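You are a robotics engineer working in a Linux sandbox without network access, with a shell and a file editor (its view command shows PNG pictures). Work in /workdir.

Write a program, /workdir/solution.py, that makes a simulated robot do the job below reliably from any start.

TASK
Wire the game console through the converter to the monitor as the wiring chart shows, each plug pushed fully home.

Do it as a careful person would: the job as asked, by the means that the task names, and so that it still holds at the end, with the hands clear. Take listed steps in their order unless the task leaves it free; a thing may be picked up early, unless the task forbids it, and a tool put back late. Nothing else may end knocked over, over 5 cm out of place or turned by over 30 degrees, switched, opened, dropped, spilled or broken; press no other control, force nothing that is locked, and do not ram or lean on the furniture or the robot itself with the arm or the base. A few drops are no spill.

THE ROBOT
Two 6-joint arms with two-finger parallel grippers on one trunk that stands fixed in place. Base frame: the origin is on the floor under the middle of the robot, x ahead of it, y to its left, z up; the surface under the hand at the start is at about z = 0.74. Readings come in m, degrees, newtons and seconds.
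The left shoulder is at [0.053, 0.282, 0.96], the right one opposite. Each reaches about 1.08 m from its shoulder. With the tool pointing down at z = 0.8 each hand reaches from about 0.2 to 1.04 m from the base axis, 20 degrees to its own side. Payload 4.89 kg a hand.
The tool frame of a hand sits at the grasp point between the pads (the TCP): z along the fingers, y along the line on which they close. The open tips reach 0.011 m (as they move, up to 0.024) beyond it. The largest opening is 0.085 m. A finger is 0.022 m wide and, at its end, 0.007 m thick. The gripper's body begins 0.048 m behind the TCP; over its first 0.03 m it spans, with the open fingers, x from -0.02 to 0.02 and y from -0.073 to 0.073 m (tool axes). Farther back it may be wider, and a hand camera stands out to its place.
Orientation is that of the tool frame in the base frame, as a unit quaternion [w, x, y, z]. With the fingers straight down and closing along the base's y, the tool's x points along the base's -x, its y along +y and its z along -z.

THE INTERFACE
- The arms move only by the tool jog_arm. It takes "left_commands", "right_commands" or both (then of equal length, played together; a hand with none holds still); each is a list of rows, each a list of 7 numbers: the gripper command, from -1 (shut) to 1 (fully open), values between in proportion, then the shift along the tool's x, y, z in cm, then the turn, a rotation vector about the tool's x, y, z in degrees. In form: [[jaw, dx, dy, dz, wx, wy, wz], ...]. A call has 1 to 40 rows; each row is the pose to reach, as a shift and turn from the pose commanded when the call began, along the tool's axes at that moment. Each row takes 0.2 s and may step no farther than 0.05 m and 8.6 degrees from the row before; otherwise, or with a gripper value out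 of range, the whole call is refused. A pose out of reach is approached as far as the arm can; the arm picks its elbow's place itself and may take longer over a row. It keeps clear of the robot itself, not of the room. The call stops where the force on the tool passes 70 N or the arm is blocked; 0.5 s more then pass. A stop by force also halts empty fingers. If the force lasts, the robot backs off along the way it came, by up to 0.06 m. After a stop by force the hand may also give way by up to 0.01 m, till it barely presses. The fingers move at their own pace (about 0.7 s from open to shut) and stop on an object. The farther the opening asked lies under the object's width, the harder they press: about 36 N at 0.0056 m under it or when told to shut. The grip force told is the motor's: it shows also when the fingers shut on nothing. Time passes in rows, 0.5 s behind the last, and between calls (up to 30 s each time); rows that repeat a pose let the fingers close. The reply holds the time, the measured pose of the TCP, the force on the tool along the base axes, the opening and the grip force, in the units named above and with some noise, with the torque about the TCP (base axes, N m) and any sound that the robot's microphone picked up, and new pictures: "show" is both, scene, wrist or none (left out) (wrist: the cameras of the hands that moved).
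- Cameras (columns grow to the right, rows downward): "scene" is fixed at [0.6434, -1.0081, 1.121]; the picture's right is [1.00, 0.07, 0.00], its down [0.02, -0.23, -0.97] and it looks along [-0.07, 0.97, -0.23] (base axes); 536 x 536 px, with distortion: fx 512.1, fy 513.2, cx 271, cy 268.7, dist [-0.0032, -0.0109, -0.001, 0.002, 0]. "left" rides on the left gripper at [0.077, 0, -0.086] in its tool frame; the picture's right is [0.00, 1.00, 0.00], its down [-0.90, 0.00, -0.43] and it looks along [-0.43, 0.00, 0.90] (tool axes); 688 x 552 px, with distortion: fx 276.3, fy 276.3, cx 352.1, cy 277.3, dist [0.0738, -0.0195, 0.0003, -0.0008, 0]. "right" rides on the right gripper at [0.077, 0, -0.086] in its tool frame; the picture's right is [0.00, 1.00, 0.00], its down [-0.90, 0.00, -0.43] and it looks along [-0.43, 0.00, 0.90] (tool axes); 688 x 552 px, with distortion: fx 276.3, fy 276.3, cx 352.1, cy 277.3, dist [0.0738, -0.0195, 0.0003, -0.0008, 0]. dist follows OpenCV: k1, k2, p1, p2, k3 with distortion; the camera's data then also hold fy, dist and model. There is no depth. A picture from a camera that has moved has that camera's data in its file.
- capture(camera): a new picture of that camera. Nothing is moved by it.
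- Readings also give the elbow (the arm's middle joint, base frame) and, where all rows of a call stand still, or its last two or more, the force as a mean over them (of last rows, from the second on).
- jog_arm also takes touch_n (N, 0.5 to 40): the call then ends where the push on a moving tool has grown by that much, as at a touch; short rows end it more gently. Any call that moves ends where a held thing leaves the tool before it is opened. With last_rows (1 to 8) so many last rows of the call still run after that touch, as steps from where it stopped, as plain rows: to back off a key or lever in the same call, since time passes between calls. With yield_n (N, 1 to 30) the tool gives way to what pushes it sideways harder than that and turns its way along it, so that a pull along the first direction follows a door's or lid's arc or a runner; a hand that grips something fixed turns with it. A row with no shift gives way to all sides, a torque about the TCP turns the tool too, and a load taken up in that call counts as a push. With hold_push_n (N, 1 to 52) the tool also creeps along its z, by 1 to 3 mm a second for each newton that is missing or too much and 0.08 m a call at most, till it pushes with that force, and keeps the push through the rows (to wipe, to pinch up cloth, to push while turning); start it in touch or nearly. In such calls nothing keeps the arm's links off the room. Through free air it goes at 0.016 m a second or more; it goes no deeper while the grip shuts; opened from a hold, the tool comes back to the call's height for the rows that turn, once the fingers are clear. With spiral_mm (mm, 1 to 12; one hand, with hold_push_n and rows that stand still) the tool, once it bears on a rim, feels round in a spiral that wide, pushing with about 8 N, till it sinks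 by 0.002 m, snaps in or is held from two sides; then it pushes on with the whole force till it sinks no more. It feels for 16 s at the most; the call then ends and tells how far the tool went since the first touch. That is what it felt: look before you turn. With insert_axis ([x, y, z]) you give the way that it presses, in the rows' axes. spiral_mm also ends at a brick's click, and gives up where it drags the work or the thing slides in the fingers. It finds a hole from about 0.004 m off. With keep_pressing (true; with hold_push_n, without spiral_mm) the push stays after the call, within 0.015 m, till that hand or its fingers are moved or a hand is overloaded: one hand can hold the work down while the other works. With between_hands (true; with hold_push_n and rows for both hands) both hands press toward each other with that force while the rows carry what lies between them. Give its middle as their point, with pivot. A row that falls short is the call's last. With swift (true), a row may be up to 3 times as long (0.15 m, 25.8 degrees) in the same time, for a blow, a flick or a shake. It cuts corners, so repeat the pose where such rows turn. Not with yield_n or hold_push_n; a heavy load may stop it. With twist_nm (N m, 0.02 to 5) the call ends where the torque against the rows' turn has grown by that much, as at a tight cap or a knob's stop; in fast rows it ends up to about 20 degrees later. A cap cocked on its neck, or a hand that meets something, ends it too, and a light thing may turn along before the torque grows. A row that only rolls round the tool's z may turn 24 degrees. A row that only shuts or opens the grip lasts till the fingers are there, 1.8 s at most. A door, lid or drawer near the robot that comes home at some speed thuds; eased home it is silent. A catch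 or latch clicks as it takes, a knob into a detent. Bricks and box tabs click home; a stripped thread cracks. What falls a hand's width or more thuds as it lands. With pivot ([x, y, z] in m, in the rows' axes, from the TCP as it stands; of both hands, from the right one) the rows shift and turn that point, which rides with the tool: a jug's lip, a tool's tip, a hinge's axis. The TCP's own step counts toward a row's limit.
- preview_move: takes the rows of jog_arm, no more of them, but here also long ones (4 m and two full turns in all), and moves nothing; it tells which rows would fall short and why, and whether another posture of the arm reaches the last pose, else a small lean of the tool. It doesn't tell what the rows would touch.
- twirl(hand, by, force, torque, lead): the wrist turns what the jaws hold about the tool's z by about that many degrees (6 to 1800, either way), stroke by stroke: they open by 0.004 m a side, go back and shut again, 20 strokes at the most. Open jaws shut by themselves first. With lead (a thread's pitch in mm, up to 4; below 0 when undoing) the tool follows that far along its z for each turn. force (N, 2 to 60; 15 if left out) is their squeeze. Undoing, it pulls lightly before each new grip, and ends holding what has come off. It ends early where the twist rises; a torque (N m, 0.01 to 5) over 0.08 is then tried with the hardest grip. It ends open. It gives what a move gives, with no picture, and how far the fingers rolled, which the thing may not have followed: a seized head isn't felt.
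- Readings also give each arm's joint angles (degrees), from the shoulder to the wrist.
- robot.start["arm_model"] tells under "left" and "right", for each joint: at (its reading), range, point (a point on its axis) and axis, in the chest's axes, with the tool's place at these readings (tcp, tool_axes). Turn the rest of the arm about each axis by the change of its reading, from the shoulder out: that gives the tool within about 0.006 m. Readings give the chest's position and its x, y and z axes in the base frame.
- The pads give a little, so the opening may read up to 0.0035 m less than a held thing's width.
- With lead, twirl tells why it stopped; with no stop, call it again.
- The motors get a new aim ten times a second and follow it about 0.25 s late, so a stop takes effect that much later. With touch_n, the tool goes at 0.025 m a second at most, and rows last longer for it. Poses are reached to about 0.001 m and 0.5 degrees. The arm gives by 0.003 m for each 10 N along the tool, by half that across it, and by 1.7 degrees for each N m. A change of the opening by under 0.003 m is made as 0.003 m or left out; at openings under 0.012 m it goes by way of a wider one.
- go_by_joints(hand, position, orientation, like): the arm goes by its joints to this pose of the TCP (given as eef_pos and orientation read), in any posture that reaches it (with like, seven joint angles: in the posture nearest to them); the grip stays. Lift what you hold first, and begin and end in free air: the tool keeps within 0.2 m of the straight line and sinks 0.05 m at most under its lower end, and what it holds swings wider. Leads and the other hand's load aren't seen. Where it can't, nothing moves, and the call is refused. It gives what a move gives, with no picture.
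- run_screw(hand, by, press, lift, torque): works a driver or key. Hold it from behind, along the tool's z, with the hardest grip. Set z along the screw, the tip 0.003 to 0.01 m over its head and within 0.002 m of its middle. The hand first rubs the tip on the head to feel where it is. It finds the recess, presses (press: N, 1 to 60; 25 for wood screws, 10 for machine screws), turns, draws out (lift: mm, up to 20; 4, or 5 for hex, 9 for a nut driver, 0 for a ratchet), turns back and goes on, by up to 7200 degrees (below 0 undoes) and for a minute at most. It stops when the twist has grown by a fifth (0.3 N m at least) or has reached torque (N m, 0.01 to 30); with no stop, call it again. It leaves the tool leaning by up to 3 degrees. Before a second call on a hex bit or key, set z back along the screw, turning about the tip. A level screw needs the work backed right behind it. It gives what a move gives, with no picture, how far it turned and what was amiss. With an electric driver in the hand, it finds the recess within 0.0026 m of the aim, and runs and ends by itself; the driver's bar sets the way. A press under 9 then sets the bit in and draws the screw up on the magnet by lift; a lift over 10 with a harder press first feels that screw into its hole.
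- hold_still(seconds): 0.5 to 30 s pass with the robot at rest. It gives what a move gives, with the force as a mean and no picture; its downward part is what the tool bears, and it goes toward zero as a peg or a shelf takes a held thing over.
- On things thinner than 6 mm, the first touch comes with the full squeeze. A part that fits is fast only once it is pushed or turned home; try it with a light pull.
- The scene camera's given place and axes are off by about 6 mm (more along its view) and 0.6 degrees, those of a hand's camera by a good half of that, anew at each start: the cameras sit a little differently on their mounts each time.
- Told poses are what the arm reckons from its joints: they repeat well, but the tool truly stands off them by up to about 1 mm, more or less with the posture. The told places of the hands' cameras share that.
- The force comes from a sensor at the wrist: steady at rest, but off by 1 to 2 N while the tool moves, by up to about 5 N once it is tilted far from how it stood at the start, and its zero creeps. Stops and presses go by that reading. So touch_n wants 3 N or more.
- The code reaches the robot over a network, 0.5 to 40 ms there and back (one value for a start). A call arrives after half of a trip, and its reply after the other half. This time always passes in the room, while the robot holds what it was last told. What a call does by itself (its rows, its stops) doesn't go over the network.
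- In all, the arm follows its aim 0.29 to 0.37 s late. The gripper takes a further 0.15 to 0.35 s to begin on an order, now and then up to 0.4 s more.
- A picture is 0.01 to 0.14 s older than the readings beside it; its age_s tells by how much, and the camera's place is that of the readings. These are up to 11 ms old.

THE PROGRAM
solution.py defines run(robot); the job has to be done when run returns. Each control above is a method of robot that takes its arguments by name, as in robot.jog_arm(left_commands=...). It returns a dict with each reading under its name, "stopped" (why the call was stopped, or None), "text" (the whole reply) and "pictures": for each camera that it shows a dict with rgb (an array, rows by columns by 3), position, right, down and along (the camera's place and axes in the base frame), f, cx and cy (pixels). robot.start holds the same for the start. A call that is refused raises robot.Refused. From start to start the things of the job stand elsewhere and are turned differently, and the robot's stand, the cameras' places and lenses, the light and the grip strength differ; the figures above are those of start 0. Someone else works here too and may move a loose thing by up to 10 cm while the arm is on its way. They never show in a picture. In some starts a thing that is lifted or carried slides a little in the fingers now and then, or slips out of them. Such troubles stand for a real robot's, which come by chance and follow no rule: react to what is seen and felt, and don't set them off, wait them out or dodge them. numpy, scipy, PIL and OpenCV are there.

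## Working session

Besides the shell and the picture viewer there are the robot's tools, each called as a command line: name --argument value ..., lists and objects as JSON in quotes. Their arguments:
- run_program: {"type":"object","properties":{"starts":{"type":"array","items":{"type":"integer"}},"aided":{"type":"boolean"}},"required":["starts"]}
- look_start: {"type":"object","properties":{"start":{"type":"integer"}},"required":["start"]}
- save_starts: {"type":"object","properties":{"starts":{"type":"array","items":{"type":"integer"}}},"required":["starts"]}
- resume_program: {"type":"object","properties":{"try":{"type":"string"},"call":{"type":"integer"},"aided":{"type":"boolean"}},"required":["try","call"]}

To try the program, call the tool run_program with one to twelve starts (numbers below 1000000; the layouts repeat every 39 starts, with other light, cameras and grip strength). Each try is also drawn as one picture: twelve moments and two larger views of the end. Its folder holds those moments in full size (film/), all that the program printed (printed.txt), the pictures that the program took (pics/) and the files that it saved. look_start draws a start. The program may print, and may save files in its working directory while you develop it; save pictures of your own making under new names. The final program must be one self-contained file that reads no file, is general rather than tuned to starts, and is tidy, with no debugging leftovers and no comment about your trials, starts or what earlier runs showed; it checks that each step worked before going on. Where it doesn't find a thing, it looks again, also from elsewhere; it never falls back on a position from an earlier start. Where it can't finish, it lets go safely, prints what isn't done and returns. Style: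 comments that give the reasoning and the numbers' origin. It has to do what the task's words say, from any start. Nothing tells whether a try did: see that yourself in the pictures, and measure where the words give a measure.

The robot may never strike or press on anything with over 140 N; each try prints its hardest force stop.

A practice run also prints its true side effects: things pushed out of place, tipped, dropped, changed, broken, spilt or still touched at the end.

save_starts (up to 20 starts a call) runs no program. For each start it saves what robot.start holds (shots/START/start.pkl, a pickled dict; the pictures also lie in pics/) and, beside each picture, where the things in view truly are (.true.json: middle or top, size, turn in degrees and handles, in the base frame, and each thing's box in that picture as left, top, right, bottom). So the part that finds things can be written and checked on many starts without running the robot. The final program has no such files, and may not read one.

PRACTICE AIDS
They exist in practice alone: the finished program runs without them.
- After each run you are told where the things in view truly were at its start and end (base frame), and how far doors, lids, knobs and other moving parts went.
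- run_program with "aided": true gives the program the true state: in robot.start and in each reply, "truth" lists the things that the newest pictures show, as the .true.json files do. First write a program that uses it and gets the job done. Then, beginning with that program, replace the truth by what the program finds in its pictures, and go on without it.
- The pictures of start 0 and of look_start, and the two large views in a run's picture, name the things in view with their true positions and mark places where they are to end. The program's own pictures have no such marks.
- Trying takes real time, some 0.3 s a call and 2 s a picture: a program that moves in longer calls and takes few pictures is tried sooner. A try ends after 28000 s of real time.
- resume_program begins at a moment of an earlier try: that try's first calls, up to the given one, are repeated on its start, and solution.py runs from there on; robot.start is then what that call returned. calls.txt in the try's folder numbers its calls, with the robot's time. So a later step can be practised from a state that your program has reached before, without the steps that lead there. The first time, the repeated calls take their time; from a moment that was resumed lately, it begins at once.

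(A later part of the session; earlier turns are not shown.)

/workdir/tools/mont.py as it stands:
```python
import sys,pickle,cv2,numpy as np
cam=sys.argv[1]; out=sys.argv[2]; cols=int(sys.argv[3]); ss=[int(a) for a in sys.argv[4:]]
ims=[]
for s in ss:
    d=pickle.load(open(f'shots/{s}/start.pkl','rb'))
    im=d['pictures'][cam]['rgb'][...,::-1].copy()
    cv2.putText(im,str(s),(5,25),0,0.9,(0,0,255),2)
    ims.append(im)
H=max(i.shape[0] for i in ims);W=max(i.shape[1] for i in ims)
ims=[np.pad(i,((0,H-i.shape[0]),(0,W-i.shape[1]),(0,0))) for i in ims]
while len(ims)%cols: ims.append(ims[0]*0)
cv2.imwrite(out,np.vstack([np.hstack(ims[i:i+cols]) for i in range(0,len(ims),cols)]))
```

View /workdir/view/b.png

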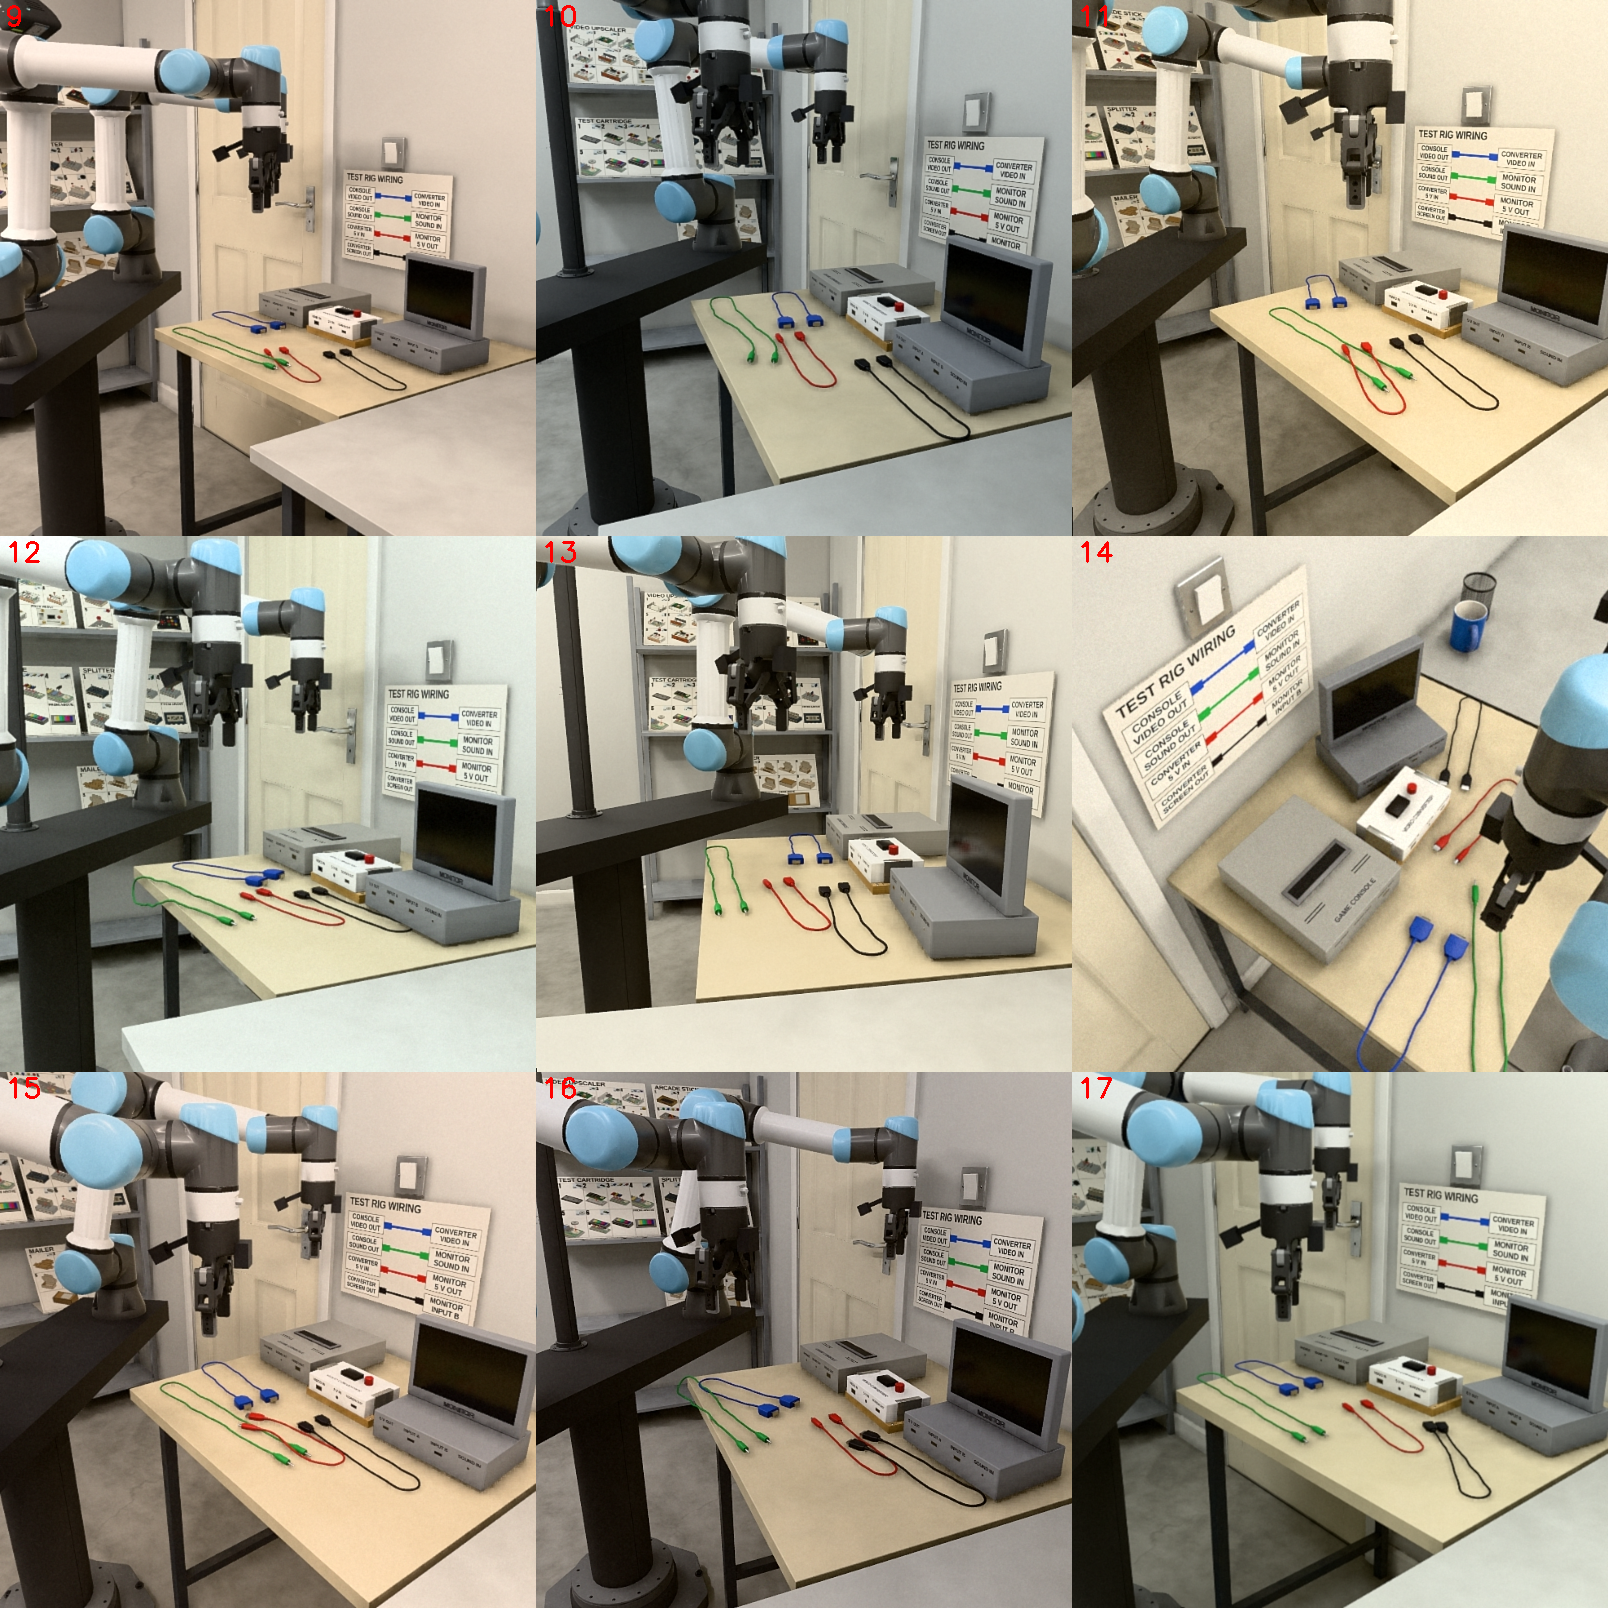

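View /workdir/view/c.png

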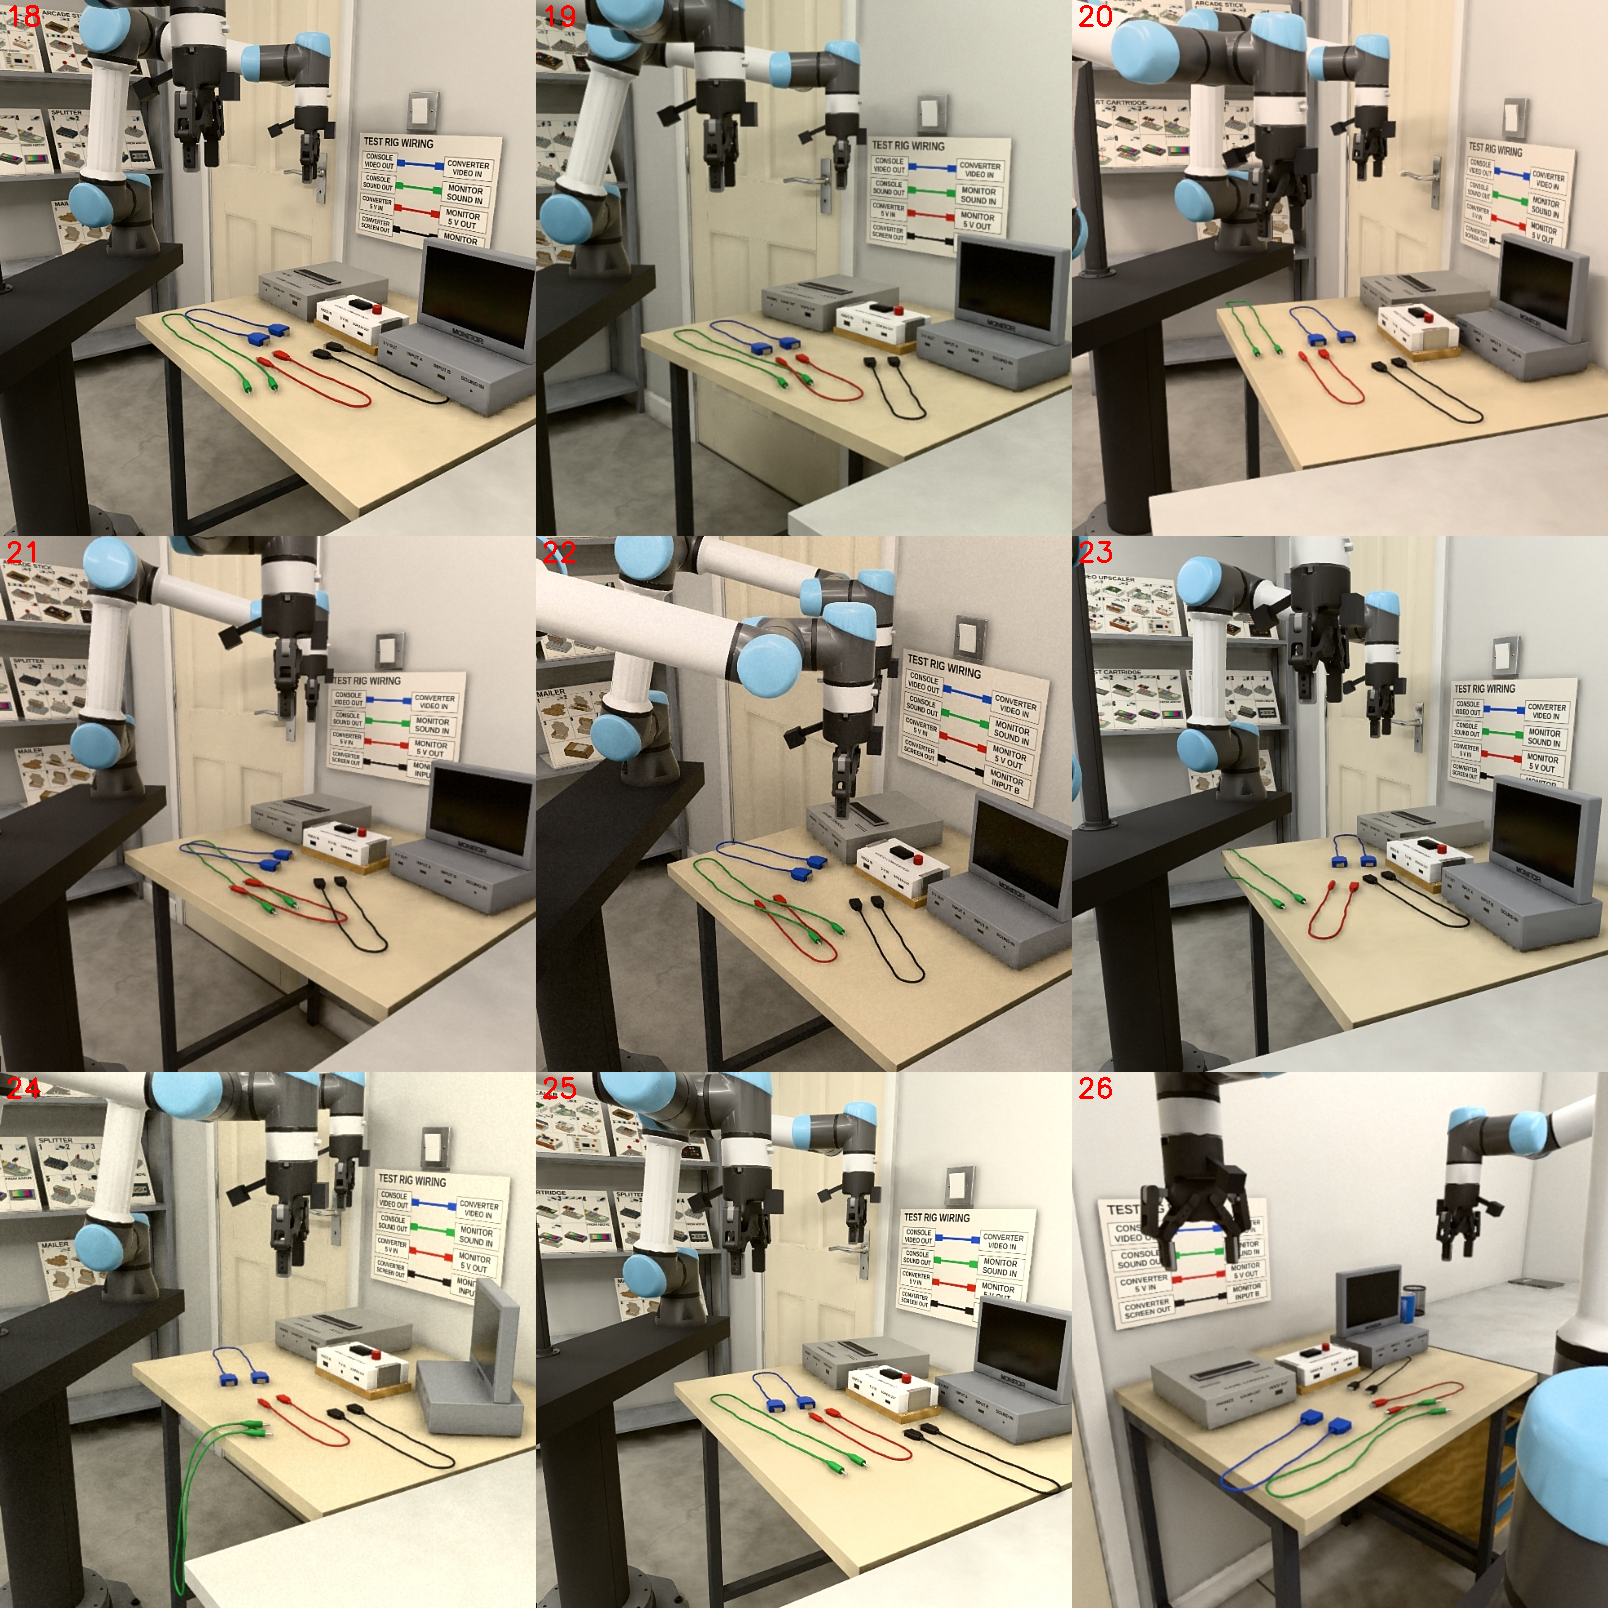

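View /workdir/view/d.png

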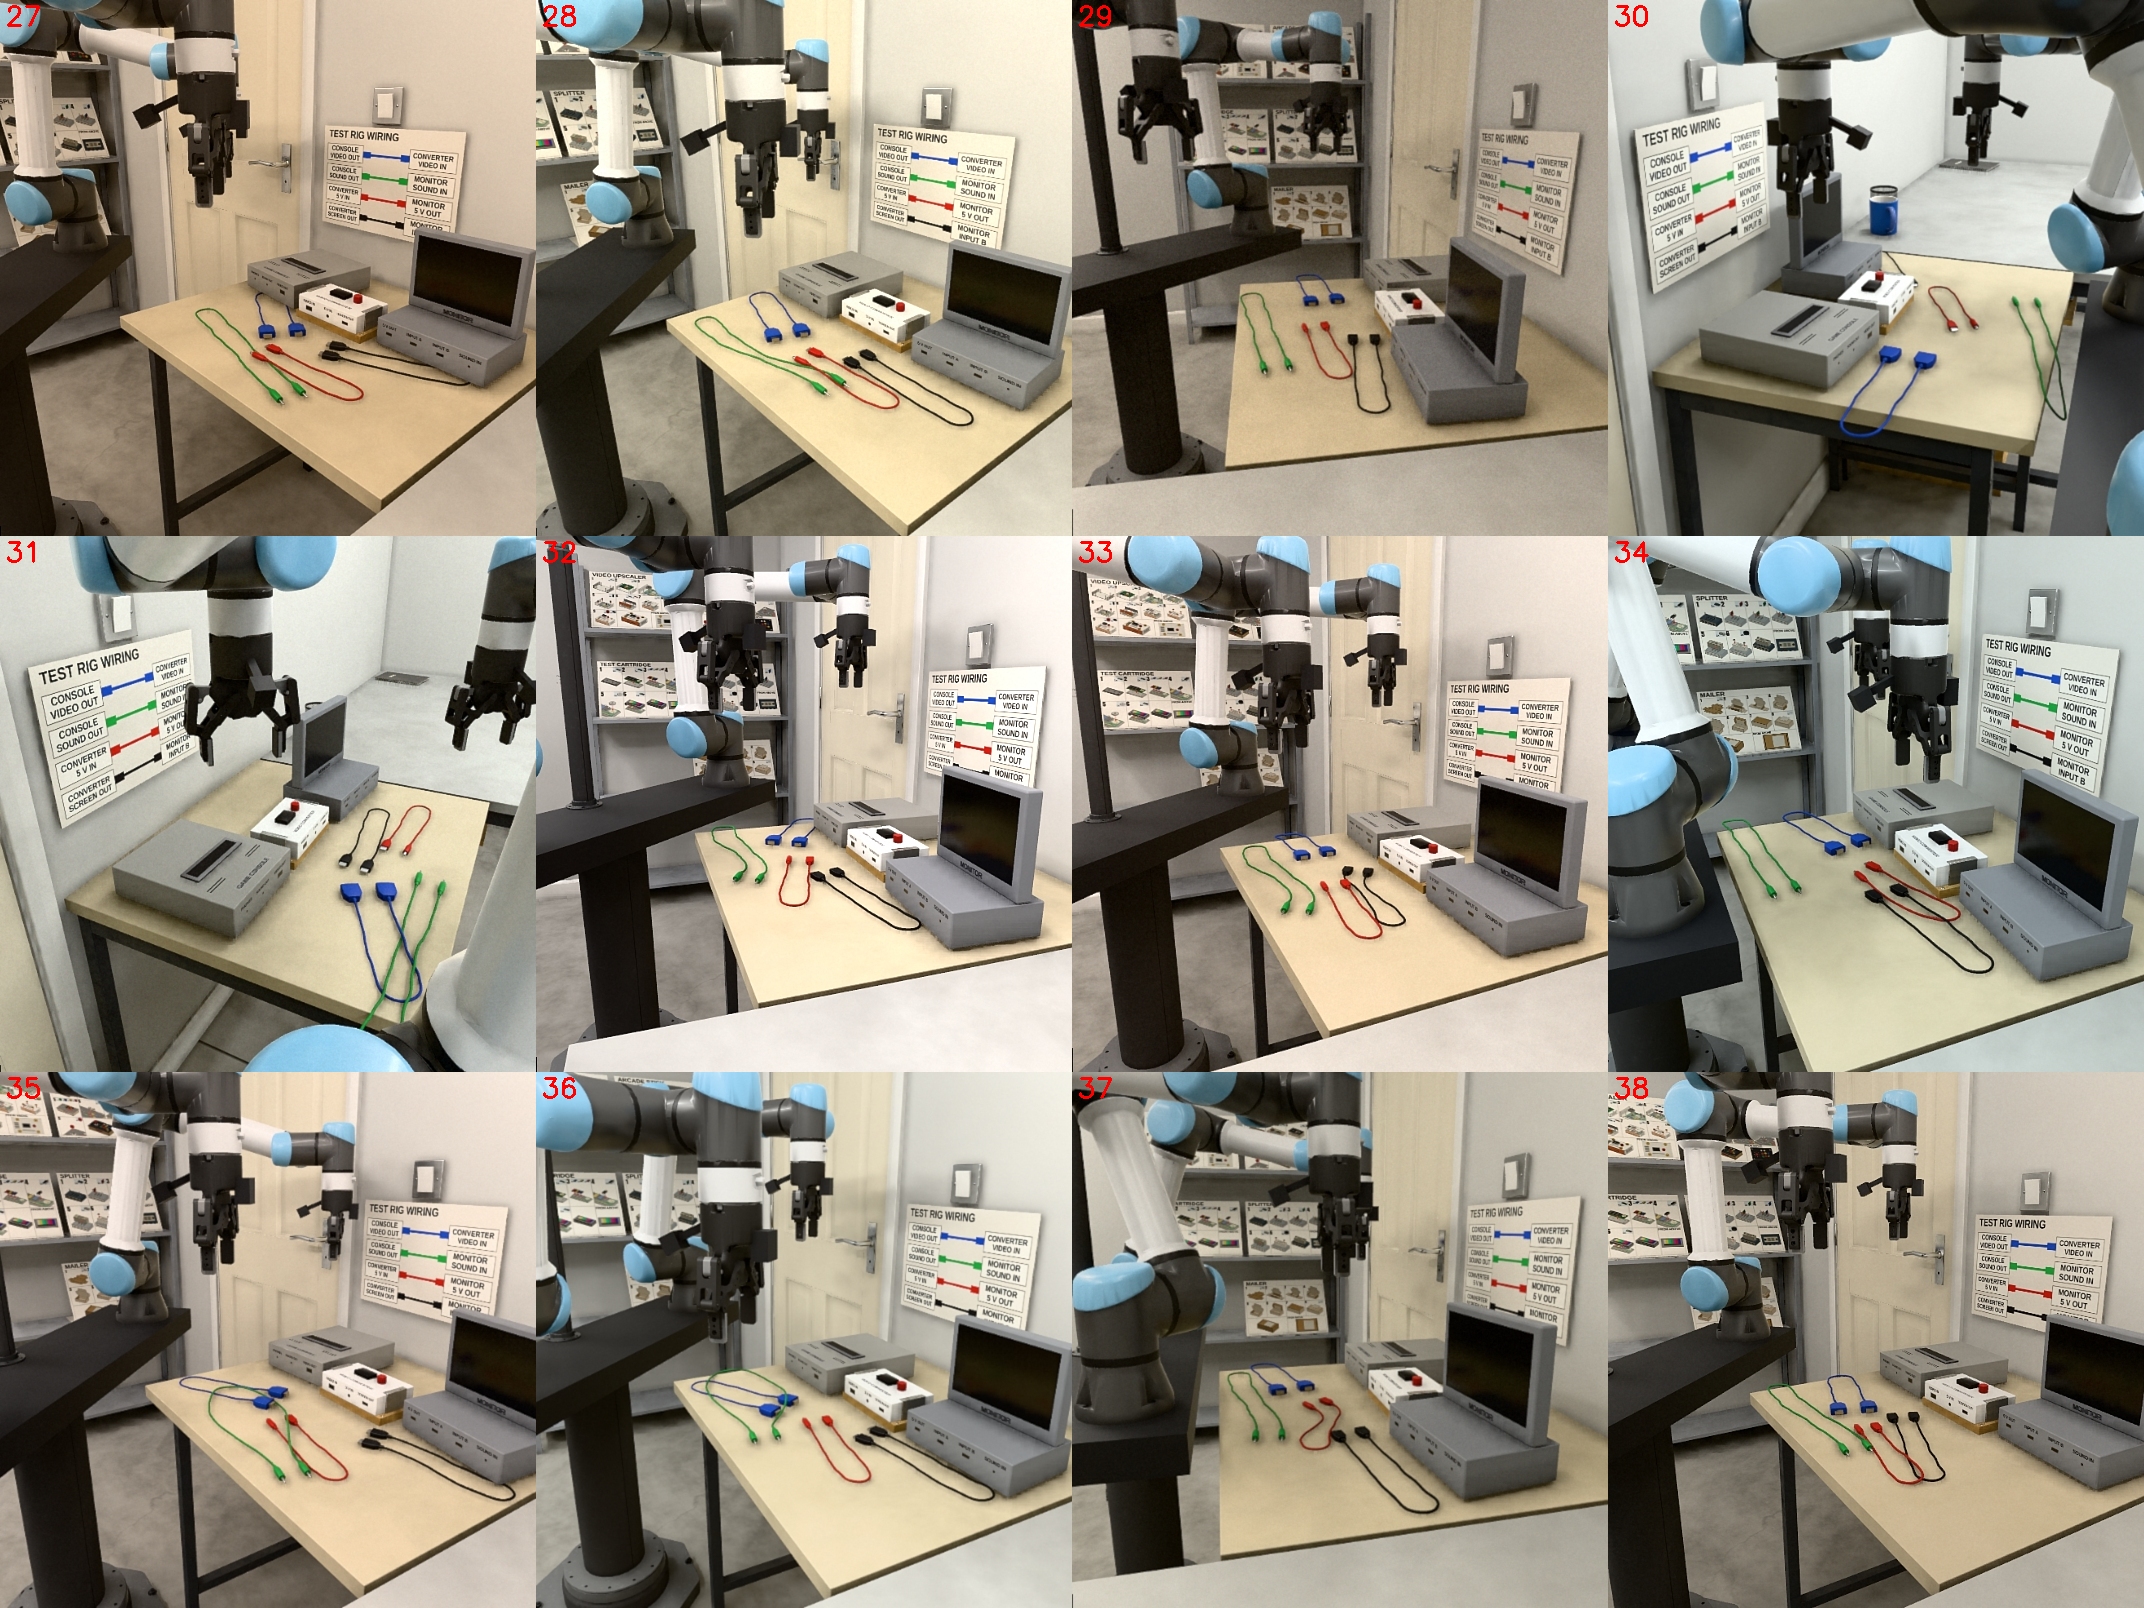

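```bash
cd /workdir; python3 tools/mont.py left view/a.png 3 1 2 3 4 5 6 8 14 24; python3 tools/mont.py right view/b.png 3 1 2 3 4 5 6 8 14 24
python3 - <<'E'
import pickle,json,numpy as np
for s in range(39):
    T={}
    for c in ['scene','left','right']:
        for t in json.load(open(f'/workdir/shots/{s}/pics/000_{c}.true.json'))['things']:
            T[(t['name'],tuple(t['centre']))]=t
    print(s,' | '.join(f"{t['name'][:5]} {t['centre']} {t['yaw']:.0f} {t['tilt']}"+ (f" {t['size'][0]}" if t['name'][:3]=='pow' else '') for k,t in T.items() if 'plug' in k[0]))
E
```

```text
0 video [0.479, 0.04, 0.747] -171 90 | video [0.542, 0.05, 0.747] -171 90 | sound [0.614, -0.259, 0.746] -162 90 | sound [0.655, -0.246, 0.746] -162 90 | power [0.584, -0.095, 0.746] 65 90 0.012 | power [0.603, -0.056, 0.745] 65 90 0.017 | scree [0.724, -0.135, 0.745] 32 90 | scree [0.762, -0.112, 0.745] 32 90
1 video [0.542, -0.064, 0.747] -158 90 | video [0.602, -0.04, 0.747] -158 90 | sound [0.528, -0.232, 0.746] -156 90 | sound [0.568, -0.214, 0.746] -156 90 | power [0.66, -0.157, 0.746] 72 90 0.012 | power [0.674, -0.115, 0.745] 72 90 0.017 | scree [0.806, -0.216, 0.745] 44 90 | scree [0.838, -0.186, 0.745] 44 90
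2 video [0.435, 0.059, 0.747] -169 90 | video [0.498, 0.071, 0.747] -169 90 | sound [0.447, -0.105, 0.746] -140 90 | sound [0.481, -0.077, 0.746] -140 90 | power [0.529, -0.042, 0.746] 14 90 0.012 | power [0.572, -0.031, 0.745] 14 90 0.017 | scree [0.612, -0.005, 0.745] 42 90 | scree [0.645, 0.024, 0.745] 42 90
3 video [0.488, 0.127, 0.747] -121 90 | video [0.521, 0.182, 0.747] -121 90 | sound [0.642, -0.139, 0.746] -136 90 | sound [0.672, -0.109, 0.746] -133 90 | power [0.579, -0.028, 0.746] 56 88 0.012 | power [0.604, 0.009, 0.745] 56 90 0.017 | scree [0.769, -0.046, 0.745] 46 90 | scree [0.799, -0.014, 0.745] 46 90
4 video [0.464, 0.156, 0.747] -108 90 | video [0.483, 0.217, 0.747] -108 90 | sound [0.569, 0.086, 0.746] -151 90 | sound [0.608, 0.107, 0.746] -151 90 | power [0.517, 0.005, 0.746] 34 90 0.012 | power [0.554, 0.029, 0.745] 34 90 0.017 | scree [0.698, 0.049, 0.745] 47 90 | scree [0.727, 0.082, 0.745] 47 90
5 video [0.592, -0.029, 0.747] -135 90 | video [0.637, 0.016, 0.747] -135 90 | sound [0.626, -0.196, 0.746] -169 90 | sound [0.669, -0.188, 0.746] -169 90 | power [0.672, -0.047, 0.746] 33 90 0.012 | power [0.709, -0.023, 0.745] 33 90 0.017 | scree [0.788, -0.135, 0.745] 41 90 | scree [0.821, -0.106, 0.745] 41 90
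6 video [0.597, 0.036, 0.747] -147 90 | video [0.65, 0.071, 0.747] -147 90 | sound [0.609, -0.179, 0.746] -169 90 | sound [0.652, -0.17, 0.746] -169 90 | power [0.607, -0.084, 0.746] 40 90 0.012 | power [0.641, -0.056, 0.745] 40 90 0.017 | scree [0.686, 0.0, 0.745] 37 90 | scree [0.721, 0.027, 0.745] 37 90
7 video [0.555, 0.102, 0.747] -162 90 | video [0.616, 0.121, 0.747] -162 90 | sound [0.669, -0.238, 0.746] -143 90 | sound [0.705, -0.212, 0.746] -144 90 | power [0.604, -0.069, 0.746] 27 89 0.012 | power [0.642, -0.047, 0.745] 29 90 0.017 | scree [0.69, -0.008, 0.745] 21 90 | scree [0.731, 0.007, 0.745] 21 90
8 video [0.44, 0.051, 0.747] -165 90 | video [0.502, 0.067, 0.747] -165 90 | sound [0.506, -0.162, 0.746] -134 90 | sound [0.537, -0.131, 0.746] -135 90 | power [0.56, -0.097, 0.746] 74 90 0.012 | power [0.573, -0.054, 0.745] 74 90 0.017 | scree [0.712, -0.138, 0.745] 42 90 | scree [0.744, -0.108, 0.745] 42 90
9 video [0.506, 0.071, 0.747] -134 90 | video [0.55, 0.117, 0.747] -134 90 | sound [0.587, -0.219, 0.746] -131 90 | sound [0.612, -0.19, 0.746] -133 88 | power [0.564, -0.117, 0.746] 27 90 0.012 | power [0.601, -0.096, 0.745] 30 90 0.017 | scree [0.71, -0.116, 0.745] 34 90 | scree [0.746, -0.092, 0.745] 34 90
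10 video [0.489, 0.041, 0.747] -144 90 | video [0.541, 0.079, 0.747] -144 90 | sound [0.514, -0.149, 0.746] -157 90 | sound [0.554, -0.131, 0.746] -157 90 | power [0.518, -0.043, 0.746] 42 90 0.012 | power [0.551, -0.014, 0.745] 42 90 0.017 | scree [0.711, -0.09, 0.745] 46 90 | scree [0.741, -0.059, 0.745] 46 90
11 video [0.503, 0.001, 0.747] -165 90 | video [0.565, 0.018, 0.747] -165 90 | sound [0.684, -0.343, 0.746] -144 90 | sound [0.726, -0.302, 0.746] -135 90 | power [0.611, -0.225, 0.746] 20 88 0.012 | power [0.65, -0.209, 0.745] 22 88 0.017 | scree [0.709, -0.185, 0.745] 31 90 | scree [0.746, -0.162, 0.745] 31 90
12 video [0.538, -0.054, 0.747] -104 90 | video [0.553, 0.008, 0.747] -104 90 | sound [0.585, -0.304, 0.746] -110 91 | sound [0.607, -0.266, 0.746] -113 91 | power [0.561, -0.157, 0.746] 62 90 0.012 | power [0.582, -0.118, 0.745] 62 90 0.017 | scree [0.655, -0.109, 0.745] 55 90 | scree [0.681, -0.073, 0.745] 55 90
13 video [0.494, 0.146, 0.747] -140 90 | video [0.542, 0.187, 0.747] -140 90 | sound [0.557, -0.157, 0.746] -131 90 | sound [0.585, -0.124, 0.746] -131 90 | power [0.544, -0.013, 0.746] 58 90 0.012 | power [0.57, 0.023, 0.745] 56 90 0.017 | scree [0.657, 0.017, 0.745] 43 90 | scree [0.675, 0.055, 0.745] 42 90
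14 video [0.553, 0.191, 0.747] -174 90 | video [0.617, 0.197, 0.747] -174 90 | sound [0.538, 0.056, 0.746] -151 91 | sound [0.576, 0.077, 0.746] -151 91 | power [0.633, 0.024, 0.746] -6 90 0.012 | power [0.676, 0.019, 0.745] -6 90 0.017 | scree [0.712, -0.136, 0.745] 21 90 | scree [0.753, -0.121, 0.745] 21 90
15 video [0.501, 0.02, 0.747] -141 90 | video [0.551, 0.06, 0.747] -141 90 | sound [0.613, -0.18, 0.746] -128 90 | sound [0.64, -0.145, 0.746] -128 90 | power [0.532, -0.078, 0.746] 79 90 0.012 | power [0.541, -0.034, 0.745] 79 90 0.017 | scree [0.645, -0.062, 0.745] 44 90 | scree [0.677, -0.031, 0.745] 44 90
16 video [0.506, -0.047, 0.747] -110 90 | video [0.528, 0.013, 0.747] -106 90 | sound [0.534, -0.202, 0.746] -125 90 | sound [0.553, -0.156, 0.746] -119 91 | power [0.624, -0.06, 0.746] 50 90 0.012 | power [0.652, -0.026, 0.745] 50 90 0.017 | scree [0.726, -0.114, 0.745] 72 90 | scree [0.74, -0.072, 0.745] 72 90
17 video [0.468, -0.006, 0.747] -138 90 | video [0.515, 0.037, 0.747] -138 90 | sound [0.521, -0.234, 0.746] -138 90 | sound [0.554, -0.205, 0.746] -138 90 | power [0.6, -0.09, 0.746] 33 90 0.012 | power [0.639, -0.069, 0.745] 33 90 0.017 | scree [0.757, -0.169, 0.745] 17 90 | scree [0.779, -0.169, 0.745] 12 90
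18 video [0.533, -0.02, 0.747] -119 90 | video [0.563, 0.036, 0.747] -119 90 | sound [0.559, -0.217, 0.746] -155 90 | sound [0.599, -0.198, 0.746] -155 90 | power [0.568, -0.118, 0.746] 54 90 0.012 | power [0.594, -0.083, 0.745] 54 90 0.017 | scree [0.668, -0.062, 0.745] 62 90 | scree [0.689, -0.023, 0.745] 62 90
19 video [0.534, -0.004, 0.747] -141 90 | video [0.583, 0.036, 0.747] -141 90 | sound [0.599, -0.185, 0.746] -156 90 | sound [0.639, -0.167, 0.746] -156 90 | power [0.583, -0.076, 0.746] 32 90 0.012 | power [0.621, -0.052, 0.745] 32 90 0.017 | scree [0.744, -0.064, 0.745] 9 90 | scree [0.788, -0.058, 0.745] 9 90
20 video [0.548, -0.033, 0.747] -135 90 | video [0.594, 0.012, 0.747] -135 90 | sound [0.475, -0.145, 0.746] -136 90 | sound [0.507, -0.115, 0.746] -136 90 | power [0.567, -0.124, 0.746] 47 90 0.012 | power [0.598, -0.092, 0.745] 47 90 0.017 | scree [0.72, -0.102, 0.745] 55 90 | scree [0.746, -0.066, 0.745] 55 90
21 video [0.535, 0.019, 0.747] -113 90 | video [0.558, 0.086, 0.747] -107 90 | sound [0.553, -0.182, 0.746] -145 90 | sound [0.588, -0.155, 0.746] -146 90 | power [0.489, -0.108, 0.746] 56 89 0.012 | power [0.513, -0.073, 0.746] 60 88 0.017 | scree [0.64, -0.066, 0.746] 10 90 | scree [0.68, -0.052, 0.745] 13 90
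22 video [0.526, 0.051, 0.747] -112 90 | video [0.549, 0.11, 0.747] -112 90 | sound [0.593, -0.178, 0.746] -145 90 | sound [0.631, -0.143, 0.746] -139 90 | power [0.472, -0.087, 0.746] 40 90 0.012 | power [0.506, -0.059, 0.745] 40 90 0.017 | scree [0.653, -0.05, 0.745] 23 90 | scree [0.693, -0.033, 0.745] 23 90
23 video [0.501, 0.097, 0.747] -156 90 | video [0.559, 0.123, 0.747] -156 90 | sound [0.483, -0.159, 0.746] -116 91 | sound [0.509, -0.124, 0.746] -119 91 | power [0.537, -0.04, 0.746] 11 90 0.012 | power [0.58, -0.031, 0.745] 11 90 0.017 | scree [0.599, 0.018, 0.745] 49 90 | scree [0.628, 0.052, 0.745] 49 90
24 video [0.475, -0.01, 0.747] -153 90 | video [0.532, 0.02, 0.747] -153 90 | sound [0.604, -0.249, 0.747] -80 86 | sound [0.59, -0.214, 0.747] -73 84 | power [0.578, -0.114, 0.746] 45 90 0.012 | power [0.61, -0.083, 0.745] 45 90 0.017 | scree [0.717, -0.133, 0.745] 46 90 | scree [0.747, -0.101, 0.745] 46 90
25 video [0.51, -0.031, 0.747] -147 90 | video [0.563, 0.004, 0.747] -147 90 | sound [0.684, -0.252, 0.746] -130 90 | sound [0.712, -0.218, 0.746] -130 90 | power [0.604, -0.064, 0.746] 51 90 0.012 | power [0.631, -0.03, 0.745] 51 90 0.017 | scree [0.792, -0.093, 0.745] 52 90 | scree [0.819, -0.058, 0.745] 52 90
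26 video [0.547, 0.173, 0.747] -170 90 | video [0.61, 0.184, 0.747] -170 90 | sound [0.452, -0.011, 0.746] 149 90 | sound [0.49, -0.033, 0.746] 150 90 | power [0.519, 0.047, 0.746] -11 90 0.012 | power [0.562, 0.038, 0.745] -11 90 0.017 | scree [0.618, -0.004, 0.745] 15 90 | scree [0.661, 0.008, 0.745] 15 90
27 video [0.644, -0.008, 0.747] -168 90 | video [0.706, 0.005, 0.747] -168 90 | sound [0.68, -0.252, 0.746] -148 90 | sound [0.718, -0.229, 0.746] -148 90 | power [0.638, -0.117, 0.746] 51 89 0.012 | power [0.666, -0.084, 0.745] 50 90 0.017 | scree [0.775, -0.104, 0.745] 69 90 | scree [0.79, -0.063, 0.745] 69 90
28 video [0.529, -0.035, 0.747] -154 90 | video [0.586, -0.007, 0.747] -154 90 | sound [0.652, -0.223, 0.746] -137 90 | sound [0.684, -0.193, 0.746] -137 90 | power [0.605, -0.133, 0.746] 55 90 0.012 | power [0.631, -0.098, 0.745] 55 90 0.017 | scree [0.705, -0.129, 0.745] 46 90 | scree [0.736, -0.098, 0.745] 46 90
29 video [0.545, 0.126, 0.747] -130 90 | video [0.586, 0.175, 0.747] -130 90 | sound [0.689, -0.181, 0.746] -128 90 | sound [0.716, -0.147, 0.746] -128 90 | power [0.637, -0.005, 0.746] 50 90 0.012 | power [0.665, 0.029, 0.745] 50 90 0.017 | scree [0.75, 0.007, 0.745] 37 90 | scree [0.786, 0.033, 0.745] 37 90
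30 video [0.414, -0.191, 0.747] 178 90 | video [0.478, -0.193, 0.747] 178 90 | sound [0.263, -0.529, 0.746] -162 91 | sound [0.307, -0.52, 0.746] -160 91 | power [0.365, -0.376, 0.746] 27 90 0.012 | power [0.404, -0.356, 0.745] 27 90 0.017 | scree [0.543, -0.557, 0.745] 33 90 | scree [0.58, -0.533, 0.745] 33 90
31 video [0.542, 0.07, 0.747] -110 90 | video [0.559, 0.13, 0.747] -103 90 | sound [0.525, -0.034, 0.746] -135 90 | sound [0.564, -0.01, 0.746] -132 90 | power [0.656, -0.044, 0.746] 42 90 0.012 | power [0.689, -0.015, 0.745] 42 90 0.017 | scree [0.63, 0.06, 0.745] 43 90 | scree [0.663, 0.09, 0.745] 43 90
32 video [0.417, 0.117, 0.747] -166 90 | video [0.479, 0.133, 0.747] -166 90 | sound [0.474, -0.117, 0.746] -165 90 | sound [0.517, -0.106, 0.746] -165 90 | power [0.516, 0.012, 0.746] 25 90 0.012 | power [0.556, 0.03, 0.745] 25 90 0.017 | scree [0.612, -0.044, 0.745] 56 90 | scree [0.636, -0.007, 0.745] 56 90
33 video [0.452, 0.065, 0.747] -134 90 | video [0.497, 0.111, 0.747] -134 90 | sound [0.555, -0.201, 0.746] -165 90 | sound [0.598, -0.19, 0.746] -165 90 | power [0.579, -0.086, 0.746] 38 90 0.012 | power [0.614, -0.059, 0.745] 38 90 0.017 | scree [0.59, 0.01, 0.745] 9 90 | scree [0.634, 0.017, 0.745] 9 90
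34 video [0.41, -0.213, 0.747] -166 90 | video [0.472, -0.198, 0.747] -166 90 | sound [0.253, -0.342, 0.746] -177 90 | sound [0.298, -0.34, 0.746] -177 90 | power [0.416, -0.348, 0.746] 9 90 0.012 | power [0.454, -0.321, 0.745] 19 90 0.017 | scree [0.412, -0.425, 0.745] 12 90 | scree [0.461, -0.424, 0.745] 13 90
35 video [0.523, 0.007, 0.747] -107 90 | video [0.542, 0.068, 0.747] -107 90 | sound [0.61, -0.255, 0.746] -149 90 | sound [0.648, -0.232, 0.746] -149 90 | power [0.561, -0.083, 0.746] 36 90 0.012 | power [0.596, -0.058, 0.745] 36 90 0.017 | scree [0.751, -0.125, 0.745] 72 90 | scree [0.765, -0.083, 0.745] 72 90
36 video [0.543, -0.139, 0.747] -106 90 | video [0.561, -0.077, 0.747] -106 90 | sound [0.559, -0.257, 0.746] -146 90 | sound [0.595, -0.232, 0.746] -146 90 | power [0.634, -0.169, 0.746] 35 90 0.012 | power [0.67, -0.144, 0.745] 35 90 0.017 | scree [0.755, -0.199, 0.745] 64 90 | scree [0.774, -0.16, 0.745] 64 90
37 video [0.326, -0.219, 0.747] -168 90 | video [0.389, -0.207, 0.747] -168 90 | sound [0.265, -0.458, 0.746] 174 90 | sound [0.308, -0.463, 0.746] 174 90 | power [0.377, -0.333, 0.746] 24 90 0.012 | power [0.417, -0.316, 0.745] 24 90 0.017 | scree [0.401, -0.491, 0.745] 8 90 | scree [0.445, -0.485, 0.745] 8 90
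38 video [0.468, 0.075, 0.747] -154 90 | video [0.525, 0.103, 0.747] -154 90 | sound [0.541, -0.104, 0.746] -143 90 | sound [0.577, -0.078, 0.746] -143 90 | power [0.541, -0.015, 0.746] 37 90 0.012 | power [0.572, 0.004, 0.745] 36 90 0.017 | scree [0.591, 0.058, 0.745] 26 90 | scree [0.632, 0.075, 0.745] 22 90
```

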